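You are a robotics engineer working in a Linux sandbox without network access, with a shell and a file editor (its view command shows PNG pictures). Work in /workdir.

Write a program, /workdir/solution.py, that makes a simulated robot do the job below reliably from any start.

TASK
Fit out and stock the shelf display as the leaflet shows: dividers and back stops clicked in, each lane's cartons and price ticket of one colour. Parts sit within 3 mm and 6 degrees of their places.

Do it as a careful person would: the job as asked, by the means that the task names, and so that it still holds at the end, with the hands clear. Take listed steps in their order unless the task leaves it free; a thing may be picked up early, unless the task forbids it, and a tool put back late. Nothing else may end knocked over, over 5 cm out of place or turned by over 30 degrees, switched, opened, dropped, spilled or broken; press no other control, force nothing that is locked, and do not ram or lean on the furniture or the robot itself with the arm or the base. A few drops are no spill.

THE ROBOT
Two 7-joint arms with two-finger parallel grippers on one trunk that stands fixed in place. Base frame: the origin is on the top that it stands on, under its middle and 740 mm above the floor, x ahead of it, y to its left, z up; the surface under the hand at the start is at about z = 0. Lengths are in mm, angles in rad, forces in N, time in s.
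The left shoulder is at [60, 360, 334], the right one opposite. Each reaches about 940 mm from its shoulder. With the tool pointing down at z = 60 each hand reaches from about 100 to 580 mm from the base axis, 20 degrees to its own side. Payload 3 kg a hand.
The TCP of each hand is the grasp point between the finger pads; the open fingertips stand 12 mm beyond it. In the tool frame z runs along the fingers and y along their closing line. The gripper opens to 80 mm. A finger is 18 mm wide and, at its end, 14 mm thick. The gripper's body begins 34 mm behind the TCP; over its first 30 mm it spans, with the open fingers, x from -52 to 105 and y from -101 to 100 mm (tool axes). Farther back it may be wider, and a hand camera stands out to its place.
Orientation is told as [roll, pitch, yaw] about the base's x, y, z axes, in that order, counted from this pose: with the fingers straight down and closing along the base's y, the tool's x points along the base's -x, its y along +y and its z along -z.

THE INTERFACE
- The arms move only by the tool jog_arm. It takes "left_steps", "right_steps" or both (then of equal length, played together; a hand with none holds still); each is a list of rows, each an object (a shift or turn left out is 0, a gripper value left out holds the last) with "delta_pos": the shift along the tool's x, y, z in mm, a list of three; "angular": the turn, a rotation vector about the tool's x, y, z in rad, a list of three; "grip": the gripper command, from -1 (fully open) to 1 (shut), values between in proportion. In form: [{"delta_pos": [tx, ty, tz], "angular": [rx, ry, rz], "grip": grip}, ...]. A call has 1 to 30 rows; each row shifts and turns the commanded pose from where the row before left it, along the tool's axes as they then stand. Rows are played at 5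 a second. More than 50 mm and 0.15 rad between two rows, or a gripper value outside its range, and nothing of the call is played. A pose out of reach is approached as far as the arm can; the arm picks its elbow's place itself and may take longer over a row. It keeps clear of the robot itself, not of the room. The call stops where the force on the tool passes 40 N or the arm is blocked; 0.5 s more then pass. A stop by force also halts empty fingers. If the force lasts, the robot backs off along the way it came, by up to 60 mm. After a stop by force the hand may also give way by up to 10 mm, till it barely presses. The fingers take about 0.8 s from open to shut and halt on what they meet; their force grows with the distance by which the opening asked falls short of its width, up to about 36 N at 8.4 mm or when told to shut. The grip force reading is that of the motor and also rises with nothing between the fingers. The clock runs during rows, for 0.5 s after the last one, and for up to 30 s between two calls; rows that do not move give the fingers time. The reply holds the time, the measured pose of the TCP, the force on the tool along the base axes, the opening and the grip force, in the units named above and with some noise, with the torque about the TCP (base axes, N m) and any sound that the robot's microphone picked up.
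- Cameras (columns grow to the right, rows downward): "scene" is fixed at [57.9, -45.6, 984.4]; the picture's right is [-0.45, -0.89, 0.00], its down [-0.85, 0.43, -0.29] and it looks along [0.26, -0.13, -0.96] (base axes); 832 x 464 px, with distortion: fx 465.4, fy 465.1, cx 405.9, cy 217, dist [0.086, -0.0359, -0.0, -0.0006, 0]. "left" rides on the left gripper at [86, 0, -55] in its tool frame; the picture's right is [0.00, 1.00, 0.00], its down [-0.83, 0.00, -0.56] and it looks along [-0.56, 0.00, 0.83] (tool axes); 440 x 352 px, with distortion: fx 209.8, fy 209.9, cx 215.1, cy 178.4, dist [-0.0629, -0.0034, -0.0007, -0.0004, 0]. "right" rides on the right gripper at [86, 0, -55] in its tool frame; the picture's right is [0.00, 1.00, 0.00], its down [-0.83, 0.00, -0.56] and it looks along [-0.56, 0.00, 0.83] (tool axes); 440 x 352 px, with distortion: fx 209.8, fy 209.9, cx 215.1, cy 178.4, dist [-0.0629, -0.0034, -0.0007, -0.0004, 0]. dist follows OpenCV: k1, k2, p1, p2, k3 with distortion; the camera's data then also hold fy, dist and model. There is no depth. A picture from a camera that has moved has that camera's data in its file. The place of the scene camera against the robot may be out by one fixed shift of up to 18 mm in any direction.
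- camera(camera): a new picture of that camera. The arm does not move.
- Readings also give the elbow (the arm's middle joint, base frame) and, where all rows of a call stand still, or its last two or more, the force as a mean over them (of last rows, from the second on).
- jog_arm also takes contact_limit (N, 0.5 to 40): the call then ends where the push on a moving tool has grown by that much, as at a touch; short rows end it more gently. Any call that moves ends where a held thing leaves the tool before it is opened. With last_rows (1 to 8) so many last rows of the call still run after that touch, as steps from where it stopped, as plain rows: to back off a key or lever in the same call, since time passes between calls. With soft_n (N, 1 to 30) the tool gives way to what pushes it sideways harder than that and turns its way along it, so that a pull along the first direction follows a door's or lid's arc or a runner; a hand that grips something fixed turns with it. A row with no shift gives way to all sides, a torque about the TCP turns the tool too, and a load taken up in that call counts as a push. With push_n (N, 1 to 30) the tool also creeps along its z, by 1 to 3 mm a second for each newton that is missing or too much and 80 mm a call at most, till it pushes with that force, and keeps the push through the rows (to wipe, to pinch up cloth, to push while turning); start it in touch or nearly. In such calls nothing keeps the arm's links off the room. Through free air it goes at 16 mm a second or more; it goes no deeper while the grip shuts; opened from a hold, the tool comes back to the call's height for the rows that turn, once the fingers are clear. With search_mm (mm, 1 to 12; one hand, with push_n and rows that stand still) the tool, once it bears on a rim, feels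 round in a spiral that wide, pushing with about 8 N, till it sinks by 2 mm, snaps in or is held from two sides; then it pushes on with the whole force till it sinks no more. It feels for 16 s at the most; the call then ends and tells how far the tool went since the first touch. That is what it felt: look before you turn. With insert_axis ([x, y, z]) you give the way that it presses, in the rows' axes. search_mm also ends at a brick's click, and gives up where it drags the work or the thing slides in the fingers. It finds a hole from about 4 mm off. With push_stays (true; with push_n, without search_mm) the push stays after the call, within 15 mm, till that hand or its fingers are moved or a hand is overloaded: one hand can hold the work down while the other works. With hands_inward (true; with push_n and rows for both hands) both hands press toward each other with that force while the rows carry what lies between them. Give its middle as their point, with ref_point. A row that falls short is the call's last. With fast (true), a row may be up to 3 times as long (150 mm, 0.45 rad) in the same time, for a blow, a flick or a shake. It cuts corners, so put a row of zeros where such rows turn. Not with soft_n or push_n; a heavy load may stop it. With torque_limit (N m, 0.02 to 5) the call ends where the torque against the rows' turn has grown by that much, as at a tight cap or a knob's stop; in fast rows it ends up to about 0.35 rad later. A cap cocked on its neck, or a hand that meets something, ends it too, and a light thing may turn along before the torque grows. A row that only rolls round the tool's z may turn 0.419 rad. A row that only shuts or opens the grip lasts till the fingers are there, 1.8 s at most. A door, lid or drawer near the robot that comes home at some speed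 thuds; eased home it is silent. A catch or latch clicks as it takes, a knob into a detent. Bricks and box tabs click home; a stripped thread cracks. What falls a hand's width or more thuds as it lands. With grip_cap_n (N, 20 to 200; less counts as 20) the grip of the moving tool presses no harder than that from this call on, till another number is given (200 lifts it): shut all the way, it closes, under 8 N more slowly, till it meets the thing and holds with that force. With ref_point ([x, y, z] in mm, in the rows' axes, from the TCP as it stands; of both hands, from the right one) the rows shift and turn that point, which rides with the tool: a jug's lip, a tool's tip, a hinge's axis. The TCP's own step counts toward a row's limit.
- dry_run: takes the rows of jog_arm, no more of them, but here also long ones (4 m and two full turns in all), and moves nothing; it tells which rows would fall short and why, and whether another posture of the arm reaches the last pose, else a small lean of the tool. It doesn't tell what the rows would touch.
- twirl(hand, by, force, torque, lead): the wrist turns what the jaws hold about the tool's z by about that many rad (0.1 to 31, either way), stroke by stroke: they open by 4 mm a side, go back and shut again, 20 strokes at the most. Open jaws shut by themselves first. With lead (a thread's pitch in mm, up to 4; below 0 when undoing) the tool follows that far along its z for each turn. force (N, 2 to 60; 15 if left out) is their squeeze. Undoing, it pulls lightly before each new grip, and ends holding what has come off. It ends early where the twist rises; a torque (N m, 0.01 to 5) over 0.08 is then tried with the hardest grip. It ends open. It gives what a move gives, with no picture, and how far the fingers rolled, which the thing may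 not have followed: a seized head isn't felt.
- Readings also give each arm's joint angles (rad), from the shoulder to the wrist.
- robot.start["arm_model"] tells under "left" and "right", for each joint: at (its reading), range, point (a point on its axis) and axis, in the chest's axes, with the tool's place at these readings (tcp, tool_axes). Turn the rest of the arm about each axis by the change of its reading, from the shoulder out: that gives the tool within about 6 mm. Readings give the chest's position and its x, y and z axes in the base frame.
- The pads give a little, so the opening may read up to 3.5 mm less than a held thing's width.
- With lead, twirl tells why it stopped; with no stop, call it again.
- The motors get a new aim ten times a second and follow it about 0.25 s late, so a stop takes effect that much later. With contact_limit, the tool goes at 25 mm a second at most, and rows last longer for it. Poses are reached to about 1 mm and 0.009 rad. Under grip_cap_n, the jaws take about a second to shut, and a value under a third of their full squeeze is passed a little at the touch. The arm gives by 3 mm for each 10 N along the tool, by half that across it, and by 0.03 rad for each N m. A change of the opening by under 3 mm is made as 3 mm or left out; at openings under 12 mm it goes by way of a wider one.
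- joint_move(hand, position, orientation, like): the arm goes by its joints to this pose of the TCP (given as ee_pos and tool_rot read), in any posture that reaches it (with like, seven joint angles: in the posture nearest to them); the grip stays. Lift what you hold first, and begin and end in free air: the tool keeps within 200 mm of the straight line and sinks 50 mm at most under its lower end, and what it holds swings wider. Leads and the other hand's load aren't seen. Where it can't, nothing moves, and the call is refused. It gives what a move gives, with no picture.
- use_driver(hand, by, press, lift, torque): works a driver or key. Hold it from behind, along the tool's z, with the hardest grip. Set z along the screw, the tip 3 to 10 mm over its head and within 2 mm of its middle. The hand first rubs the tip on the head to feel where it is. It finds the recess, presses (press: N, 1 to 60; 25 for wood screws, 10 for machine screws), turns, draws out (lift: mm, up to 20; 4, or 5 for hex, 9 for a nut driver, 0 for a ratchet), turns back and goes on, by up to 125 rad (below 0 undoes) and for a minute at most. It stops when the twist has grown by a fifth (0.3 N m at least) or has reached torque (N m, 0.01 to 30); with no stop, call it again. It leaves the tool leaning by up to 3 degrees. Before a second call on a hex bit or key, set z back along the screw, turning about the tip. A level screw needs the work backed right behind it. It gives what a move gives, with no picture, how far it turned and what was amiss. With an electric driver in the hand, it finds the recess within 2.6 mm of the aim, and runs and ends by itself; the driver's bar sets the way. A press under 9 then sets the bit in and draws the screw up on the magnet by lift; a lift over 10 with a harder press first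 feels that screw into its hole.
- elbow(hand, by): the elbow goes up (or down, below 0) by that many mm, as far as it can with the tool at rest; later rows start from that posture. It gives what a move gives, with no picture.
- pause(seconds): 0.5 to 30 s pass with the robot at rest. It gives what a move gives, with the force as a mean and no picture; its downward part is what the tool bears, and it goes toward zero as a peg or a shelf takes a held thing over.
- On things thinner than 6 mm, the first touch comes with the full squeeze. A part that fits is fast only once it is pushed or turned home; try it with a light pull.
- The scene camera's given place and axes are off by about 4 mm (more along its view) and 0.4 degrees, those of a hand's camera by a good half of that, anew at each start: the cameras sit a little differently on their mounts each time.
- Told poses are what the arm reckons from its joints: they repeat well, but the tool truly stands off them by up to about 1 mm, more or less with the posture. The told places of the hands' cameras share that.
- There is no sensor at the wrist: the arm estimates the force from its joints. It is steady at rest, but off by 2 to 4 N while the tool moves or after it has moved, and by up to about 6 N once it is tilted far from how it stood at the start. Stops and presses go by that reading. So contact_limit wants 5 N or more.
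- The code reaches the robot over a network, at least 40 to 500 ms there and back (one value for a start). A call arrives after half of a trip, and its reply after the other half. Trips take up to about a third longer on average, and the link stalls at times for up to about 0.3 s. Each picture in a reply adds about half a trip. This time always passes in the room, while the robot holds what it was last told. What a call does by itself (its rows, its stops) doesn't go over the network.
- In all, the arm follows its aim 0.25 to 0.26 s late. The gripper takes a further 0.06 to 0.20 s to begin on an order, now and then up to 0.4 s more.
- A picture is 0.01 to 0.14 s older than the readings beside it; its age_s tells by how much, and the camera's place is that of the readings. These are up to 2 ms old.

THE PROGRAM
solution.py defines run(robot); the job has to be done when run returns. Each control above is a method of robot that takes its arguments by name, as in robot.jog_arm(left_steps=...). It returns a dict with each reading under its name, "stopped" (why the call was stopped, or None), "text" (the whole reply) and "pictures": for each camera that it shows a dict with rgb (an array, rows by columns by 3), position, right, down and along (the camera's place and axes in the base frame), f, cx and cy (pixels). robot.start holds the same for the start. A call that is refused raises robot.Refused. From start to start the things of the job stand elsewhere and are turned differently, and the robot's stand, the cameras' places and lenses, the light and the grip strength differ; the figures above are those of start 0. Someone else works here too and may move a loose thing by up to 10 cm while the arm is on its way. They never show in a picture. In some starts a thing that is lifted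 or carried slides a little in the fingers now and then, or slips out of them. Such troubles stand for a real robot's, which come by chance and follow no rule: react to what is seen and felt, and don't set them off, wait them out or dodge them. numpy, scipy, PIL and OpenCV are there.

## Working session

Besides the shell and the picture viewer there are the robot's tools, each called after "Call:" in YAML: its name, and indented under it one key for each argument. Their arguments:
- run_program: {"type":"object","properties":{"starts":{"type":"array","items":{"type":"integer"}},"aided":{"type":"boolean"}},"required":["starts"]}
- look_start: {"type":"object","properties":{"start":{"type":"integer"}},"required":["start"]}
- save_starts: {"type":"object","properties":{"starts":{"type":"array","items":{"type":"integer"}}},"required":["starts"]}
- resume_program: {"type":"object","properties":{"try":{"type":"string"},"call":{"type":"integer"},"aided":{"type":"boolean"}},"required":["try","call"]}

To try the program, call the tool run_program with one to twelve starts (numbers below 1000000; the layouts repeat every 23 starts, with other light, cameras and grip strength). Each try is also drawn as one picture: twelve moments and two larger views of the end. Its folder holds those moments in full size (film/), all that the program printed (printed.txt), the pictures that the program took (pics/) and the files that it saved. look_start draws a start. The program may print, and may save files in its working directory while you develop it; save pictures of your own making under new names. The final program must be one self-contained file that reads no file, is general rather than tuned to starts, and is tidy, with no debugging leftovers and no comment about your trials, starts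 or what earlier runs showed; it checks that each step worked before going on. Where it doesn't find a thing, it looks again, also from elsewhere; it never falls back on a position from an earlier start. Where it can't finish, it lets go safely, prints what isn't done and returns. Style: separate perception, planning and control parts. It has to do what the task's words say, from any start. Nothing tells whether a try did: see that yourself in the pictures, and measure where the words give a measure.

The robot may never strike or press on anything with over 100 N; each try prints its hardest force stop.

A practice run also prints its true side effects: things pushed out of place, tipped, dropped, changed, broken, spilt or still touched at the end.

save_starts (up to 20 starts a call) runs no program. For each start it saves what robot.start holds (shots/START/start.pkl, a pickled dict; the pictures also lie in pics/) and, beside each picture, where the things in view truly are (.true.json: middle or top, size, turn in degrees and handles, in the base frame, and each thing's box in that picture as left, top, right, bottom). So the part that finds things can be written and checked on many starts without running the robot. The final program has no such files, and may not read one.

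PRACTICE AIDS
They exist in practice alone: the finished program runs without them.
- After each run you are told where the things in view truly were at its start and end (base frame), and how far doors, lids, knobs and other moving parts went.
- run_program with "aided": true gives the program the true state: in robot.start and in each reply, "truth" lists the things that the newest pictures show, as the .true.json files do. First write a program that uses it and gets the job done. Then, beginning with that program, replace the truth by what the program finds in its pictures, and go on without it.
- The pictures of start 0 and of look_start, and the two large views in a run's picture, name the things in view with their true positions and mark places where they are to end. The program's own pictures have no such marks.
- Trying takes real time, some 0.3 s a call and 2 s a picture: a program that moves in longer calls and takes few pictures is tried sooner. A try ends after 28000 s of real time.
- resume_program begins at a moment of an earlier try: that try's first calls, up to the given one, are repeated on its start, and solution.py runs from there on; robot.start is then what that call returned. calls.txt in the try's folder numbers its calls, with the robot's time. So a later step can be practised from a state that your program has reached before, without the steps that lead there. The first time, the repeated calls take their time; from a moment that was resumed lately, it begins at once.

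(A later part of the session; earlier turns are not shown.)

View /tmp/v.png

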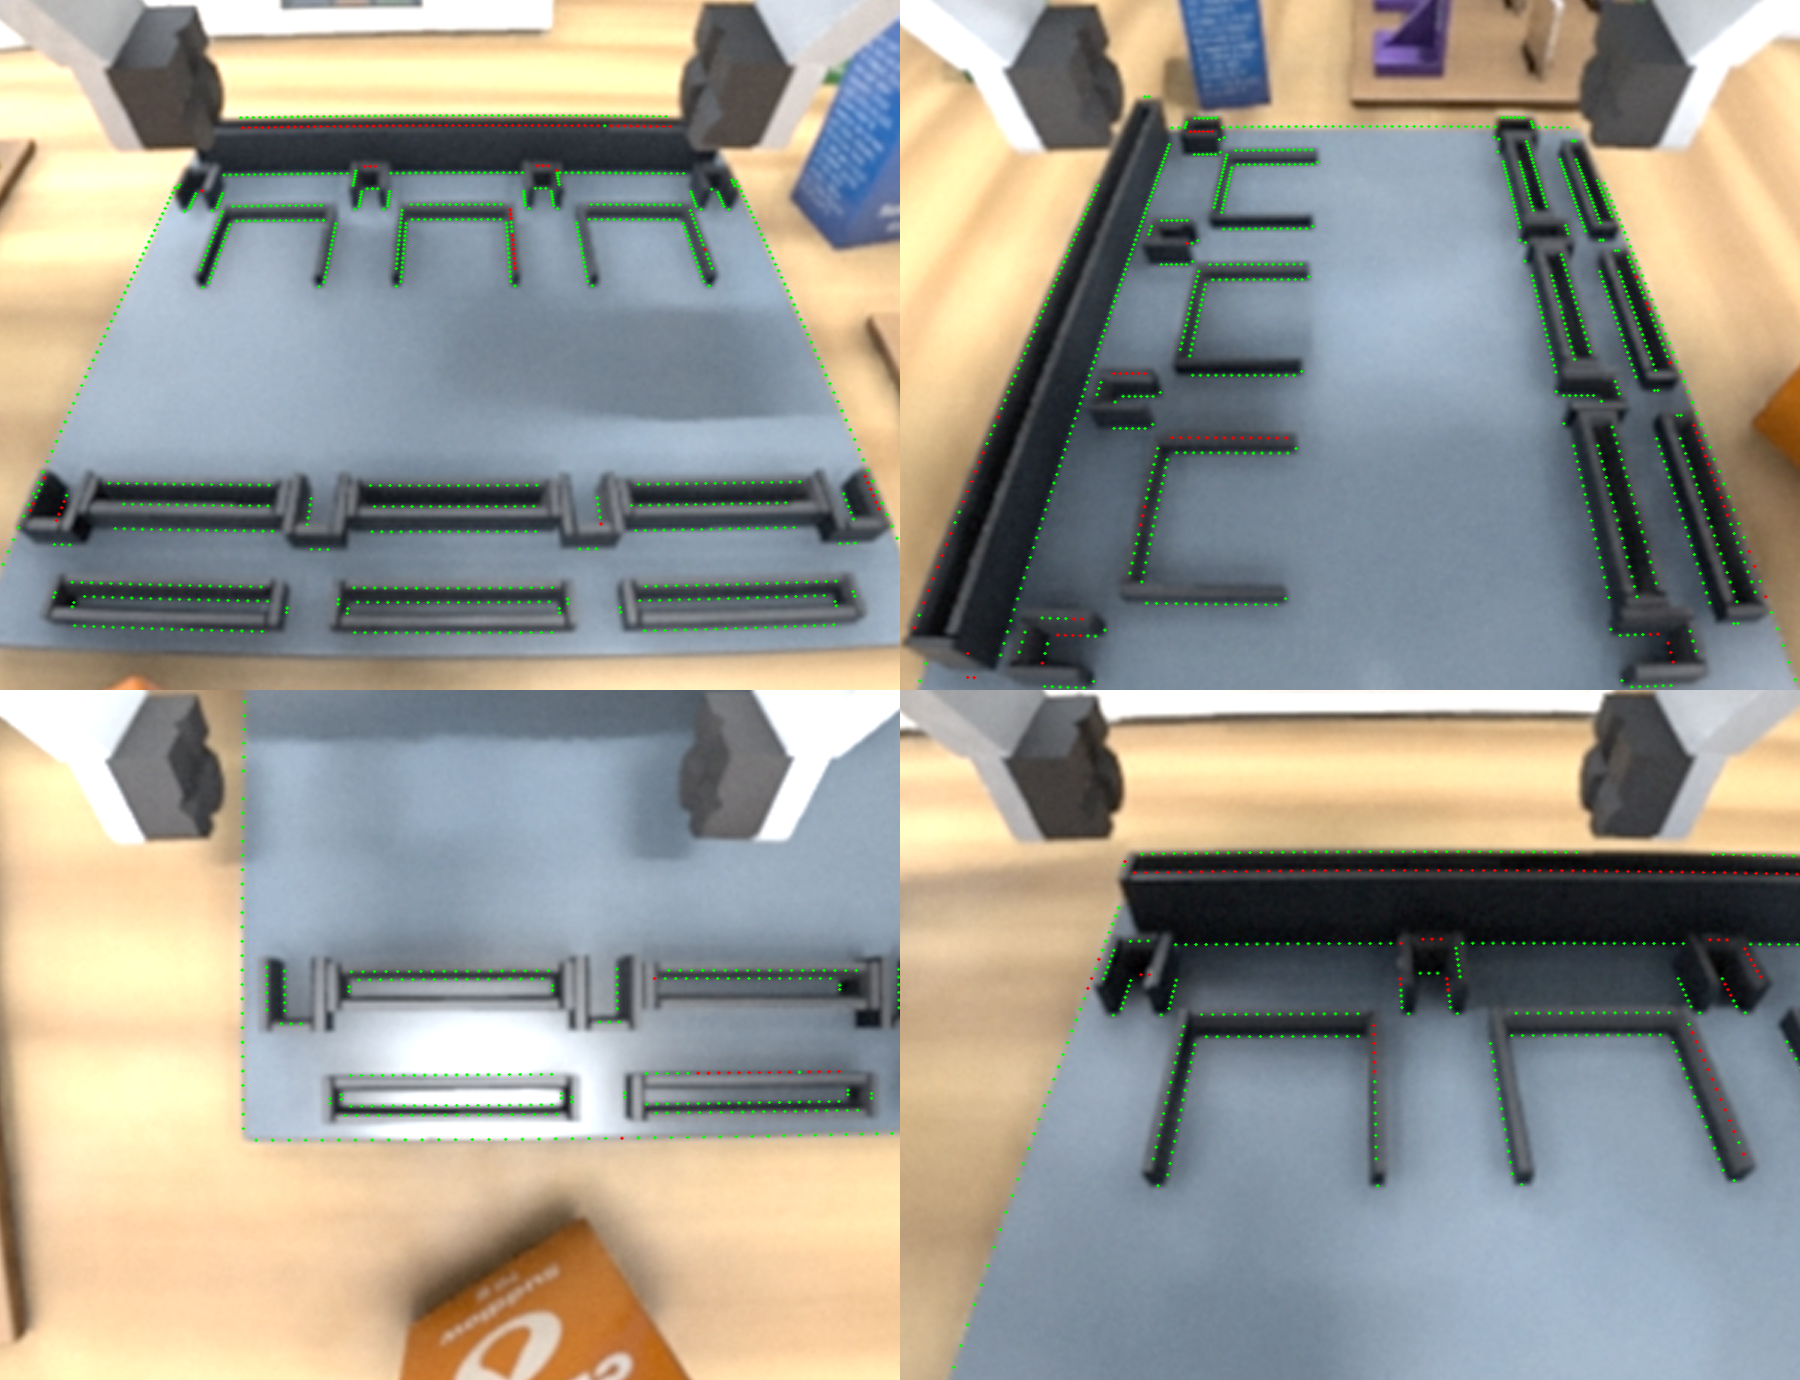

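```bash
cd /workdir && ls . src dev runs && wc -l src/*.py dev/*.py && cat src/a_geometry.py src/b_robot.py
```

```text
.:
dev
pics
runs
shots
solution.py
src
start0

dev:
cam.py
expA.py
expB.py
geo.pkl
geo.py
k0.py
kin.py
load.py
probe2.py
probe_lib.py
t1.py
t2.py
t3.py
view.py

runs:
002_start1
004_start0
005_start0
006_start22
007_start20
008_start16
009_start6

src:
a_geometry.py
b_robot.py
c_edges.py
f_motion.py
  169 src/a_geometry.py
  123 src/b_robot.py
  200 src/c_edges.py
  127 src/f_motion.py
   29 dev/cam.py
   22 dev/expA.py
   17 dev/expB.py
   71 dev/geo.py
   12 dev/k0.py
   31 dev/kin.py
   21 dev/load.py
   57 dev/probe2.py
   41 dev/probe_lib.py
   23 dev/t1.py
   16 dev/t2.py
   11 dev/t3.py
   14 dev/view.py
  984 total
import itertools
from dataclasses import dataclass, field

import cv2
import numpy as np
from scipy.spatial.transform import Rotation

# =============================================================================
# GEOMETRY  (mm, rad; a pose is a 4 x 4 matrix)
# =============================================================================

X, Y, Z = np.eye(3)
TOOL_DOWN = np.diag([-1.0, 1.0, -1.0])


def _plane_turn(angle, i, j):
    angle = np.asarray(angle, float)
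    turn = np.zeros(angle.shape + (3, 3))
    turn[..., i, i] = turn[..., j, j] = np.cos(angle)
    turn[..., j, i] = np.sin(angle)
    turn[..., i, j] = -np.sin(angle)
    turn[..., 3 - i - j, 3 - i - j] = 1.0
    return turn


def rot_x(angle):
    return _plane_turn(angle, 1, 2)


def rot_y(angle):
    return _plane_turn(angle, 2, 0)


def rot_z(angle):
    return _plane_turn(angle, 0, 1)


def rot_of(vector):
    return Rotation.from_rotvec(vector).as_matrix()


def rotvec_of(turn):
    return Rotation.from_matrix(turn).as_rotvec()


def pose(place=(0, 0, 0), turn=None):
    out = np.eye(4)
    out[:3, 3] = place
    if turn is not None:
        out[:3, :3] = turn
    return out


def flat_pose(x, y, yaw, z=0.0):
    return pose((x, y, z), rot_z(yaw))


def inverse(a):
    return pose(-a[:3, :3].T @ a[:3, 3], a[:3, :3].T)


def shifted(a, shift):
    return pose(a[:3, 3] + shift, a[:3, :3])


def apply(a, points):
    return np.asarray(points, float) @ a[:3, :3].T + a[:3, 3]


def yaw_of(a):
    return np.arctan2(a[1, 0], a[0, 0])


def wrap(angle):
    return (angle + np.pi) % (2 * np.pi) - np.pi


def unit(vector):
    vector = np.asarray(vector, float)
    return vector / np.maximum(np.linalg.norm(vector, axis=-1, keepdims=True), 1e-12)


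def apart(a, b):
    """Distance and angle between two poses."""
    return np.linalg.norm(a[:3, 3] - b[:3, 3]), np.linalg.norm(rotvec_of(a[:3, :3].T @ b[:3, :3]))


def between(a, b, share):
    turn = a[:3, :3] @ rot_of(share * rotvec_of(a[:3, :3].T @ b[:3, :3]))
    return pose(a[:3, 3] + share * (b[:3, 3] - a[:3, 3]), turn)


CORNER_SIGNS = np.array(list(itertools.product((-1.0, 1.0), repeat=3)))


class Boxes:
    """A set of oriented boxes."""

    def __init__(self, middle=(), half=(), axes=None):
        self.middle = np.array(middle, float).reshape(-1, 3)
        self.half = np.array(half, float).reshape(-1, 3)
        self.axes = np.tile(np.eye(3), (len(self.middle), 1, 1)) if axes is None else np.array(axes, float)

    @staticmethod
    def spanning(*spans):
        """Boxes along the axes, each given as (x0, x1, y0, y1, z0, z1)."""
        spans = np.array(spans, float).reshape(-1, 3, 2)
        return Boxes(spans.mean(2), np.abs(spans[:, :, 1] - spans[:, :, 0]) / 2)

    @staticmethod
    def joined(sets):
        sets = [Boxes()] + list(sets)
        return Boxes(*(np.concatenate([getattr(s, key) for s in sets]) for key in ("middle", "half", "axes")))

    def __len__(self):
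        return len(self.middle)

    def __add__(self, other):
        return Boxes.joined([self, other])

    def __getitem__(self, which):
        return Boxes(self.middle[which], self.half[which], self.axes[which].reshape(-1, 3, 3))

    def at(self, where):
        return Boxes(apply(where, self.middle), self.half, where[:3, :3] @ self.axes)

    def grown(self, by):
        return Boxes(self.middle, self.half + by, self.axes)

    def corners(self):
        return (self.middle[:, None] + np.einsum("kij,kcj->kci", self.axes, self.half[:, None] * CORNER_SIGNS))

    def distance(self, points):
        """Signed distance of each point from each box: shape (..., boxes)."""
        points = np.asarray(points, float)
        local = points.reshape(-1, 3) @ self.axes.transpose(1, 2, 0).reshape(3, -1, order="F")
        local = local.reshape(-1, len(self), 3) - np.einsum("ki,kij->kj", self.middle, self.axes)
        beyond = np.abs(local) - self.half
        outside = np.sqrt((np.maximum(beyond, 0) ** 2).sum(-1))
        return (outside + np.minimum(beyond.max(-1), 0)).reshape(points.shape[:-1] + (len(self),))

    def gap(self, other):
        """Least gap between two sets along their separating axes; below 0 where they overlap."""
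        if not len(self) or not len(other):
            return np.inf
        reach = other.distance(self.middle) - np.linalg.norm(self.half, axis=1)[:, None]
        i, j = np.nonzero(reach < 30.0)
        if not len(i):
            return reach.min()
        a, b = self.axes[i].transpose(0, 2, 1), other.axes[j].transpose(0, 2, 1)
        axes = np.concatenate([a, b, np.cross(a[:, :, None], b[:, None]).reshape(-1, 9, 3)], 1)
        length = np.linalg.norm(axes, axis=-1)
        axes = axes / np.maximum(length, 1e-6)[..., None]
        gaps = np.abs(axes @ (self.middle[i] - other.middle[j])[..., None])[..., 0]
        gaps -= (np.abs(axes @ self.axes[i]) * self.half[i][:, None]).sum(-1)
        gaps -= (np.abs(axes @ other.axes[j]) * other.half[j][:, None]).sum(-1)
        return min(np.where(length > 1e-3, gaps, -np.inf).max(1).min(), 30.0)

    def blocks(self, eye, points, slack=0.5):
        """Which of the points are hidden from the eye by a box."""
        if not len(self) or not len(points):
            return np.zeros(len(points), bool)
        start = np.einsum("ki,kij->kj", eye - self.middle, self.axes)
        ray = np.einsum("ni,kij->nkj", points - eye, self.axes)
        ray = np.where(np.abs(ray) < 1e-9, 1e-9, ray)
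        half = np.maximum(self.half - slack, 0.05)
        t0, t1 = (-half - start) / ray, (half - start) / ray
        enter, leave = np.minimum(t0, t1).max(-1), np.maximum(t0, t1).min(-1)
        return ((enter < leave) & (enter < 1) & (leave > 0)).any(1)


# =============================================================================
# THE ROBOT'S BODY: kinematics and shape
# =============================================================================

HANDS = ("left", "right")
SHOULDER = {"left": np.array([60.0, 360.0, 334.0]), "right": np.array([60.0, -360.0, 334.0])}
JOINT_SIGN = {"left": np.array([-1.0, 1, -1, 1, -1, 1, -1]), "right": np.ones(7)}
JOINT_LOW = np.array([-2.862, -1.728, -2.862, 0.105, -2.862, -0.576, -3.648])
JOINT_HIGH = np.array([2.862, 1.728, 2.862, 3.037, 2.862, 2.4, 2.077])
UPPER_ARM = np.array([82.5, 0.0, 316.0])
FOREARM = np.array([-82.5, 0.0, 384.0])
WRIST_TO_TCP = np.array([-88.0, 0.0, 207.0])
FULL_OPENING = 80.0
FINGER_REACH = 12.0

# Spheres (x, y, z, radius) that wrap each link, in the frames of link_frames().
LINK_SPHERES = [
    [(0, 0, -300, 76), (0, 0, -240, 66), (-70, 30, -290, 72), (-70, -30, -290, 72)],
    [(0, -74, 0, 58), (0, -30, -10, 60), (0, -30, -65, 58), (0, -8, -120, 58), (0, 0, -170, 58)],
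    [(0, 74, 0, 58), (0, 30, 10, 60), (0, 30, 65, 58), (0, 8, 120, 58), (0, 0, 170, 58)],
    [(0, 0, 216, 58), (20, 10, 260, 58), (82, 60, 316, 54), (70, 20, 305, 56)],
    [(0, -20, 0, 56), (0, -60, 0, 54), (-45, -25, 35, 58), (-82, 0, 75, 58), (-82, 0, 120, 58)],
    [(0, 0, -220, 58), (0, 45, -180, 52), (0, 78, -135, 42), (0, 88, -95, 42), (0, 85, -50, 45), (0, 78, 0, 54)],
    [(0, 0, 0, 56), (-45, 0, 0, 54), (-88, 0, -42, 52), (-88, 0, 0, 50), (-88, 0, 40, 50)],
    [(0, 0, -130, 50), (0, 68, -125, 36), (0, -68, -125, 36)]
    + [(0, y, z, 38) for y in (-72, -24, 24, 72) for z in (-90, -60)]
    + [(55, 0, -95, 25), (86, 0, -62, 26), (0, 40, -12, 26), (0, -40, -12, 26)],
]
SPHERE_LINK = np.concatenate([[link] * len(spheres) for link, spheres in enumerate(LINK_SPHERES)])
SPHERES = np.concatenate(LINK_SPHERES).astype(float)
HAND_LINK = 7
TRUNK = (Boxes.spanning((-70, 80, -45, 45, 0, 110))
         + Boxes.spanning((-30, 30, -25, 25, 0, 1200)).at(pose((0, 0, 100), rot_y(-0.22))))


def link_frames(hand, joints):
    """(origin, axes) of the foot and the seven links, for one posture or an array of them."""
    q = np.asarray(joints, float) * JOINT_SIGN[hand]
    shoulder = np.broadcast_to(SHOULDER[hand], q.shape[:-1] + (3,))
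    r1 = rot_z(q[..., 0])
    r2 = r1 @ rot_y(q[..., 1])
    r3 = r2 @ rot_z(q[..., 2])
    r4 = r3 @ rot_y(q[..., 3])
    r5 = r4 @ rot_z(q[..., 4])
    r6 = r5 @ rot_y(q[..., 5])
    elbow = shoulder + r3 @ UPPER_ARM
    wrist = elbow + r4 @ FOREARM
    return [(shoulder, rot_z(0 * q[..., 0])), (shoulder, r1), (shoulder, r2), (shoulder, r3), (elbow, r4),
            (wrist, r5), (wrist, r6), (wrist + r6 @ WRIST_TO_TCP, r6 @ rot_z(q[..., 6]))]


def tool_pose(hand, joints):
    return pose(*link_frames(hand, joints)[HAND_LINK])


def sphere_places(hand, joints, load=None):
    """Middles of the arm's spheres, followed by those of the load (given in the tool's frame)."""
    frames = link_frames(hand, joints)
    local = [np.array(spheres, float)[:, :3] for spheres in LINK_SPHERES]
    if load is not None:
        local[HAND_LINK] = np.vstack([local[HAND_LINK], load[:, :3]])
    return np.concatenate([origin[..., None, :] + points @ np.swapaxes(axes, -1, -2)
                           for (origin, axes), points in zip(frames, local)], -2)


def postures(hand, tool, count=72, margin=0.06):
    """All postures that reach the tool pose, sampled along the last joint."""
    sign = JOINT_SIGN[hand]
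    q7 = np.linspace(JOINT_LOW[6] + margin + 1e-6, JOINT_HIGH[6] - margin - 1e-6, count) * sign[6]
    r6 = tool[:3, :3] @ rot_z(-q7)
    wrist = tool[:3, 3] - SHOULDER[hand] - r6 @ WRIST_TO_TCP
    upper, fore = np.linalg.norm(UPPER_ARM), np.linalg.norm(FOREARM)
    cosine = ((wrist ** 2).sum(1) - upper ** 2 - fore ** 2) / (2 * upper * fore)
    q4 = np.arccos(np.clip(cosine, -1, 1)) + np.arcsin(UPPER_ARM[0] / upper) - np.arcsin(FOREARM[0] / fore)
    from_forearm = -(FOREARM + rot_y(-q4) @ UPPER_ARM)
    from_wrist = -np.einsum("nji,nj->ni", r6, wrist)
    ratio = from_forearm[:, 2] / np.hypot(from_wrist[:, 0], from_wrist[:, 2])
    possible = (cosine < 0.985) & (np.abs(ratio) < 1)
    found = []
    for wrist_side in (1, -1):
        q6 = wrap(wrist_side * np.arccos(np.clip(ratio, -1, 1)) - np.arctan2(from_wrist[:, 0], from_wrist[:, 2]))
        turned = np.einsum("nij,nj->ni", rot_y(q6), from_wrist)
        q5 = wrap(np.arctan2(from_forearm[:, 1], from_forearm[:, 0]) - np.arctan2(turned[:, 1], turned[:, 0]))
        r3 = r6 @ rot_y(-q6) @ rot_z(-q5) @ rot_y(-q4)
        for side in (1, -1):
            q1 = np.arctan2(side * r3[:, 1, 2], side * r3[:, 0, 2])
            q2 = side * np.arccos(np.clip(r3[:, 2, 2], -1, 1))
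            q3 = np.arctan2(side * r3[:, 2, 1], -side * r3[:, 2, 0])
            q = np.stack([q1, q2, q3, q4, q5, q6, q7], 1) * sign
            found.append(q[possible & (limit_margin(q) >= margin)])
    return np.vstack(found)


def limit_margin(joints):
    return np.minimum(joints - JOINT_LOW, JOINT_HIGH - joints).min(-1)


def jacobian(hand, joints):
    """Tool shift (in units of 300 mm) and turn for each joint's turn: shape (..., 6, 7)."""
    frames = link_frames(hand, joints)
    tcp = frames[HAND_LINK][0]
    columns = []
    for k, (origin, axes) in enumerate(frames[1:]):
        axis = axes[..., :, 1 if k % 2 else 2] * JOINT_SIGN[hand][k]
        columns.append(np.concatenate([np.cross(axis, tcp - origin) / 300.0, axis], -1))
    return np.stack(columns, -1)


def follow(hand, joints, tool, rounds=6):
    """The postures that reach a nearby tool pose with the least change, and whether they do."""
    joints = np.array(joints, float)
    for _ in range(rounds + 1):
        place, axes = link_frames(hand, joints)[HAND_LINK]
        error = np.concatenate([(tool[:3, 3] - place) / 300.0,
                                rotvec_of(tool[:3, :3] @ np.swapaxes(axes, -1, -2))], -1)
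        if np.abs(error).max() < 2e-4:
            break
        jac = jacobian(hand, joints)
        square = jac @ np.swapaxes(jac, -1, -2) + 1e-4 * np.eye(6)
        joints += np.clip((np.swapaxes(jac, -1, -2) @ np.linalg.solve(square, error[..., None]))[..., 0], -0.4, 0.4)
    return joints, np.abs(error).max(-1) < 2e-3
```

```bash
cd /workdir && cat src/c_edges.py src/f_motion.py
```

```text
# =============================================================================
# PERCEPTION: pictures, and fitting edge models to them
# =============================================================================

# Cues say how the inside of an edge differs from its outside, as weights on log R, G, B.
CUE = {"dark": (-0.33, -0.34, -0.33), "bright": (0.0, 0.3, 0.7), "grey": (-1.0, 0.0, 1.0), "any": (0, 0, 0),
       "purple": (0.5, -1.5, 1.0), "blue": (-1.0, 0.0, 1.0), "green": (-1.0, 1.4, -0.4),
       "orange": (1.5, -1.0, -0.5), "yellow": (0.2, 0.8, -1.0)}
PROFILE_STEP = 0.5


class Edges:
    """Points on a model's edges, with the normals of the two faces that meet there.

    An edge is looked for where it is the model's outline; a crease also where its first face is in view."""

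    FIELDS = ("point", "along", "first", "second", "cue", "crease")

    def __init__(self, point, along, first, second, cue, crease):
        self.point, self.along, self.first, self.second = point, along, first, second
        self.cue, self.crease = cue, crease

    @staticmethod
    def line(a, b, first, second, cue, crease=False, step=2.5, inset=1.0):
        a, b = np.array(a, float), np.array(b, float)
        length = np.linalg.norm(b - a)
        count = max(1, int(round(length / step)))
        share = (inset + (np.arange(count) + 0.5) / count * (length - 2 * inset)) / length
        same = [np.tile(np.asarray(v, float), (count, 1)) for v in (unit(b - a), unit(first), unit(second), CUE[cue])]
        return Edges(a + share[:, None] * (b - a), *same, np.full(count, crease))

    @staticmethod
    def prism(profile, half_width, cue, step=2.5, top_cue=None):
        """A counter-clockwise (y, z) profile drawn out along x; faces that look up may have a cue of their own."""
        profile = np.array(profile, float)
        sides = np.roll(profile, -1, 0) - profile
        normals = unit(np.stack([0 * sides[:, 0], sides[:, 1], -sides[:, 0]], 1))
        lines = []
        for k, (corner, side, normal) in enumerate(zip(profile, sides, normals)):
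            found = [([x, *corner], [x, *(corner + side)], normal, x * X) for x in (-half_width, half_width)]
            if normals[k - 1] @ normal < 0.9 and np.cross(normals[k - 1], normal)[0] > 0:
                faces = sorted((normal, normals[k - 1]), key=lambda n: -n[2])
                found.append(([-half_width, *corner], [half_width, *corner], *faces))
            for a, b, first, second in found:
                top = top_cue is not None and first[2] > 0.7
                lines.append(Edges.line(a, b, first, second, top_cue if top else cue, top, step))
        return Edges.joined(lines)

    @staticmethod
    def block(size, cue, step=2.5, top_cue=None):
        """A box that stands on the origin."""
        x, y, z = size
        return Edges.prism([(-y / 2, 0), (y / 2, 0), (y / 2, z), (-y / 2, z)], x / 2, cue, step, top_cue)

    @staticmethod
    def joined(sets):
        return Edges(*(np.concatenate([getattr(s, key) for s in sets]) for key in Edges.FIELDS))

    def __len__(self):
        return len(self.point)

    def __add__(self, other):
        return Edges.joined([self, other])

    def __getitem__(self, which):
        return Edges(*(getattr(self, key)[which] for key in Edges.FIELDS))

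    def at(self, where):
        turn = where[:3, :3].T
        return Edges(apply(where, self.point), self.along @ turn, self.first @ turn, self.second @ turn,
                     self.cue, self.crease)


class View:
    """A picture with its camera; `hidden` holds what is known to stand in its way."""

    def __init__(self, picture, hand=None, tool=None, opening=FULL_OPENING):
        self.rgb = np.ascontiguousarray(picture["rgb"])
        self.smooth = cv2.GaussianBlur(self.rgb.astype(np.float32), (0, 0), 0.6)
        left, _, right = np.linalg.svd(np.array([picture["right"], picture["down"], picture["along"]], float).T)
        self.told = self.camera = pose(picture["position"], left @ right)
        self.focal = np.array([picture["f"], picture.get("fy", picture["f"])], float)
        self.centre = np.array([picture["cx"], picture["cy"]], float)
        self.lens = np.array(picture.get("dist", np.zeros(5)), float)
        self.hand, self.tool, self.opening = hand, tool, opening
        self.hidden = Boxes()

    @property
    def eye(self):
        return self.camera[:3, 3]

    def pixels(self, points, camera=None):
        """Where points appear; those behind the camera or far outside its field land outside the picture."""
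        camera = self.camera if camera is None else camera
        local = (np.asarray(points, float) - camera[:3, 3]) @ camera[:3, :3]
        flat = local[..., :2] / np.maximum(local[..., 2:], 1.0)
        x, y = flat[..., 0], flat[..., 1]
        r2 = np.minimum(x * x + y * y, 2.2)
        k1, k2, p1, p2, k3 = self.lens
        tangential = np.stack([2 * p1 * x * y + p2 * (r2 + 2 * x * x), p1 * (r2 + 2 * y * y) + 2 * p2 * x * y], -1)
        radial = 1 + k1 * r2 + k2 * r2 ** 2 + k3 * r2 ** 3
        return (flat * radial[..., None] + tangential * (r2 < 2.2)[..., None]) * self.focal + self.centre

    def rays(self, pixels):
        pixels = np.asarray(pixels, float)
        flat = cv2.undistortPointsIter(((pixels - self.centre) / self.focal).reshape(-1, 1, 2), np.eye(3), self.lens,
                                       None, None, (cv2.TERM_CRITERIA_COUNT, 20, 0)).reshape(pixels.shape)
        return unit(np.concatenate([flat, np.ones(flat.shape[:-1] + (1,))], -1) @ self.camera[:3, :3].T)

    def at_height(self, pixels, z):
        rays = self.rays(pixels)
        return self.eye + rays * (z - self.eye[2]) / np.minimum(rays[..., 2:], -1e-3)

    def frames(self, points, border=4):
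        pixels = self.pixels(points)
        ahead = (np.asarray(points) - self.eye) @ self.camera[:3, 2] > 15
        return ahead & (pixels > border).all(-1) & (pixels < np.array(self.rgb.shape[1::-1]) - 1 - border).all(-1)

    def shows(self, points, others=None):
        seen = self.frames(points)
        seen[seen] = ~self.hidden.blocks(self.eye, points[seen], slack=-1.5)
        if others is not None:
            seen[seen] = ~others.blocks(self.eye, points[seen])
        return seen

    def colours(self, pixels):
        grid = np.asarray(pixels, np.float32).reshape(-1, pixels.shape[-2], 2)
        found = cv2.remap(self.smooth, grid[..., 0], grid[..., 1], cv2.INTER_CUBIC, borderMode=cv2.BORDER_REPLICATE)
        return np.maximum(found, 0).reshape(pixels.shape[:-1] + (3,))


class Traces:
    """How strongly a picture shows an edge across each visible point of a model, at each offset in pixels."""

    def __init__(self, view, edges, others=None, reach=6.0):
        to_eye = unit(view.eye - edges.point)
        facing = np.stack([(edges.first * to_eye).sum(1), (edges.second * to_eye).sum(1)], 1)
        outline = (facing.max(1) > 0.03) & (facing.min(1) < 0)
        self.index = np.nonzero(outline | (edges.crease & (facing[:, 0] > 0.03)))[0]
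        self.index = self.index[view.shows(edges.point[self.index], others)]
        edges, facing = edges[self.index], facing[self.index]
        self.view, self.point = view, edges.point
        self.offsets = np.arange(-reach, reach + 1e-6, PROFILE_STEP)
        self.pixel = view.pixels(edges.point)
        along = unit(view.pixels(edges.point + 0.3 * edges.along) - self.pixel)
        self.across = along[:, ::-1] * [1, -1]
        if not len(edges):
            self.strength = self.slope = np.zeros((0, len(self.offsets)))
            return
        shown = np.where(facing[:, :1] > 0, edges.first, edges.second)
        other = np.where(facing[:, :1] > 0, edges.second, edges.first)
        inward = unit(shown * (shown * other).sum(1, keepdims=True) - other)
        side = ((view.pixels(edges.point + 0.3 * inward) - self.pixel) * self.across).sum(1)
        self.across *= np.where(side > 0, -1.0, 1.0)[:, None]

        wide = np.arange(-reach - 1.5, reach + 1.5 + 1e-6, PROFILE_STEP)
        line = self.pixel[:, None] + wide[None, :, None] * self.across[:, None]
        profile = sum(view.colours(line + k * along[:, None]) for k in (-1.2, 0, 1.2)) / 3
        self.slope = np.linalg.norm(profile[:, 4:-2] - profile[:, 2:-4], axis=-1)
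        contrast = self.slope / (np.linalg.norm(profile[:, 3:-3], axis=-1) + 40)
        log = np.log(profile + 12)
        agrees = ((log[:, :-6] - log[:, 6:]) * edges.cue[:, None]).sum(-1)
        gate = np.where(edges.cue.any(1)[:, None], np.clip(agrees / 0.14, 0, 1), 0.7)
        self.strength = gate * contrast ** 2 / (contrast ** 2 + 0.05 ** 2)

    def __len__(self):
        return len(self.index)

    def nearest(self, spread):
        """Offset and strength of the best edge near each point."""
        slope, rows = self.slope, np.arange(len(self))
        peak = np.zeros(slope.shape, bool)
        peak[:, 1:-1] = (slope[:, 1:-1] >= slope[:, :-2]) & (slope[:, 1:-1] > slope[:, 2:])
        merit = peak * self.strength * np.sqrt(slope) * np.exp(-0.5 * (self.offsets / spread) ** 2)
        k = np.clip(merit.argmax(1), 1, slope.shape[1] - 2)
        low, middle, high = slope[rows, k - 1], slope[rows, k], slope[rows, k + 1]
        nudge = np.clip(0.5 * (low - high) / np.minimum(low - 2 * middle + high, -1e-6), -0.5, 0.5)
        return self.offsets[k] + nudge * PROFILE_STEP, self.strength[rows, k] * peak[rows, k]

    def matched(self, tolerance=1.0):
        offset, strength = self.nearest(tolerance)
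        return strength * np.exp(-0.5 * (offset / tolerance) ** 2)

    def sensitivity(self, pivot):
        """Pixels across the edge for each mm of shift and each rad of turn about the pivot: shape (points, 6)."""
        shift = np.stack([((self.view.pixels(self.point + 0.1 * axis) - self.pixel) * self.across).sum(1) / 0.1
                          for axis in np.eye(3)], 1)
        return np.hstack([shift, np.cross(self.point - pivot, shift)])


def robust_weights(offset, strength, spread):
    return strength / (1 + (offset / (0.6 * spread)) ** 2) ** 2


def moved(where, change, pivot=None):
    """The pose after a shift and a turn (six numbers, base axes) about a pivot."""
    pivot = where[:3, 3] if pivot is None else pivot
    return pose(pivot + change[:3]) @ pose(turn=rot_of(change[3:])) @ pose(-pivot) @ where


# =============================================================================
# PLANNING: postures and ways through free space
# =============================================================================

JOINT_SWEEP = np.array([800.0, 800, 550, 600, 280, 280, 130])
SELF_PAIRS = ((0, 5), (0, 6), (0, 7), (1, 5), (1, 6), (1, 7), (2, 6), (2, 7), (3, 7))


class Space:
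    """The room as one arm meets it, with the other arm at rest and, maybe, a load in the hand."""

    def __init__(self, hand, obstacles, other_joints, load=None):
        self.hand, self.load = hand, load
        self.obstacles = obstacles + TRUNK
        self.radius, self.link = SPHERES[:, 3], SPHERE_LINK
        if load is not None:
            self.radius = np.concatenate([self.radius, load[:, 3]])
            self.link = np.concatenate([self.link, [HAND_LINK] * len(load)])
        self.other = sphere_places(other_hand(hand), other_joints)
        self.pairs = np.nonzero(sum(np.outer(self.link == a, self.link == b) for a, b in SELF_PAIRS))

    def clearance(self, joints, near_work=False):
        """Least distance for each posture. Near the work the hand's own room is judged elsewhere."""
        places = sphere_places(self.hand, np.atleast_2d(joints), self.load)
        outer = (self.link >= 2) & ((self.link < HAND_LINK) | (not near_work))
        room = (self.obstacles.distance(places[:, outer]).min(-1) - self.radius[outer]).min(-1)
        i, j = self.pairs
        own = (np.linalg.norm(places[:, i] - places[:, j], axis=-1) - self.radius[i] - self.radius[j]).min(-1)
        square = (places ** 2).sum(-1)[..., None] - 2 * places @ self.other.T + (self.other ** 2).sum(-1)
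        other = (np.sqrt(np.maximum(square, 0)) - self.radius[:, None] - SPHERES[:, 3]).min((1, 2))
        return np.minimum(room, np.minimum(own, other - 15.0))

    def line_is_free(self, a, b, margins):
        """Whether the straight way between two postures keeps the wanted room; less is asked near its ends."""
        length = np.linalg.norm((b - a) * JOINT_SWEEP)
        share = np.linspace(0, 1, int(length / 22) + 2)
        wanted = np.minimum(margins[1], np.minimum(margins[0] + 0.1 * share * length,
                                                   margins[2] + 0.1 * (1 - share) * length))
        for some in (slice(None, None, 6), slice(None)):
            if (self.clearance(a + share[some, None] * (b - a)) < wanted[some] - 0.5).any():
                return False
        return True

    def way(self, start, goal, rng, margin=25.0):
        """Postures that lead from start to goal by free straight lines, or None."""
        ends = np.minimum(self.clearance([start, goal]) - 2.0, margin)

        def free(a, b):
            at = [ends[0] if q is start else ends[1] if q is goal else margin for q in (a, b)]
            return self.line_is_free(a, b, (at[0], margin, at[1]))

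        if free(start, goal):
            return [goal]
        for rise in (60, 130, 220):
            raised = [follow(self.hand, q, shifted(tool_pose(self.hand, q), rise * Z))[0] for q in (start, goal)]
            chain = [start] + raised + [goal]
            if limit_margin(np.array(raised)).min() > 0.03 and all(map(free, chain, chain[1:])):
                return self._shortened(chain, free)[1:]
        chain = self._grow_trees(start, goal, free, rng)
        return chain and self._shortened(chain, free)[1:]

    @staticmethod
    def _shortened(chain, free):
        short, at = [chain[0]], 0
        while at < len(chain) - 1:
            at = next(k for k in range(len(chain) - 1, at, -1) if k == at + 1 or free(chain[at], chain[k]))
            short.append(chain[at])
        return short

    @staticmethod
    def _grow_trees(start, goal, free, rng):
        """Grows a random tree from either end till the two meet."""
        trees = [[(start, None)], [(goal, None)]]

        def nearest(tree, q):
            return int(np.argmin([np.linalg.norm((node - q) * JOINT_SWEEP) for node, _ in tree]))

        def trail(tree, k):
            return [] if k is None else trail(tree, tree[k][1]) + [tree[k][0]]

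        for turn in range(500):
            mine, theirs = trees[turn % 2], trees[1 - turn % 2]
            aim = start + rng.random() * (goal - start) + rng.normal(size=7) * (0.35 + turn / 400)
            aim = np.clip(aim, JOINT_LOW + 0.08, JOINT_HIGH - 0.08)
            k = nearest(mine, aim)
            step = aim - mine[k][0]
            node = mine[k][0] + step * min(1.0, 450 / np.linalg.norm(step * JOINT_SWEEP))
            if not free(mine[k][0], node):
                continue
            mine.append((node, k))
            k = nearest(theirs, node)
            if free(node, theirs[k][0]):
                chain = trail(mine, len(mine) - 1) + trail(theirs, k)[::-1]
                return chain[::-1] if turn % 2 else chain
        return None

    def rated_postures(self, tools, near_work=False, margin=8.0):
        """Postures at the first tool pose from which the arm can follow all the others, best first."""
        first = postures(self.hand, tools[0])
        first = first[(np.abs(first[:, 2]) < 2.0) | (np.abs(first[:, 1]) < 0.6)]
        joints, cost = first, np.zeros(len(first))
        for k, tool in enumerate(tools):
            if k and len(first):
                joints, reached = follow(self.hand, joints, tool)
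                keep = reached & (limit_margin(joints) > 0.04)
                first, joints, cost = first[keep], joints[keep], cost[keep]
            if not len(first):
                break
            room = self.clearance(joints, near_work)
            cost = np.maximum(cost, posture_cost(self.hand, joints) + 3 * np.exp(-np.maximum(room, 0) / 20))
            keep = room > margin
            first, joints, cost = first[keep], joints[keep], cost[keep]
        order = np.argsort(cost)
        return first[order], cost[order]


def other_hand(hand):
    return HANDS[1 - HANDS.index(hand)]


def posture_cost(hand, joints):
    """Low for an upright elbow, far from joint limits and from stretched or singular postures."""
    agility = np.linalg.svd(jacobian(hand, joints), compute_uv=False)[:, -1]
    return (0.25 * joints[:, 2] ** 2 + 0.12 * joints[:, 4] ** 2 + 0.1 * joints[:, 0] ** 2
            + 3 * np.exp(-limit_margin(joints) / 0.12) + 4 * np.exp(-agility / 0.07))
```

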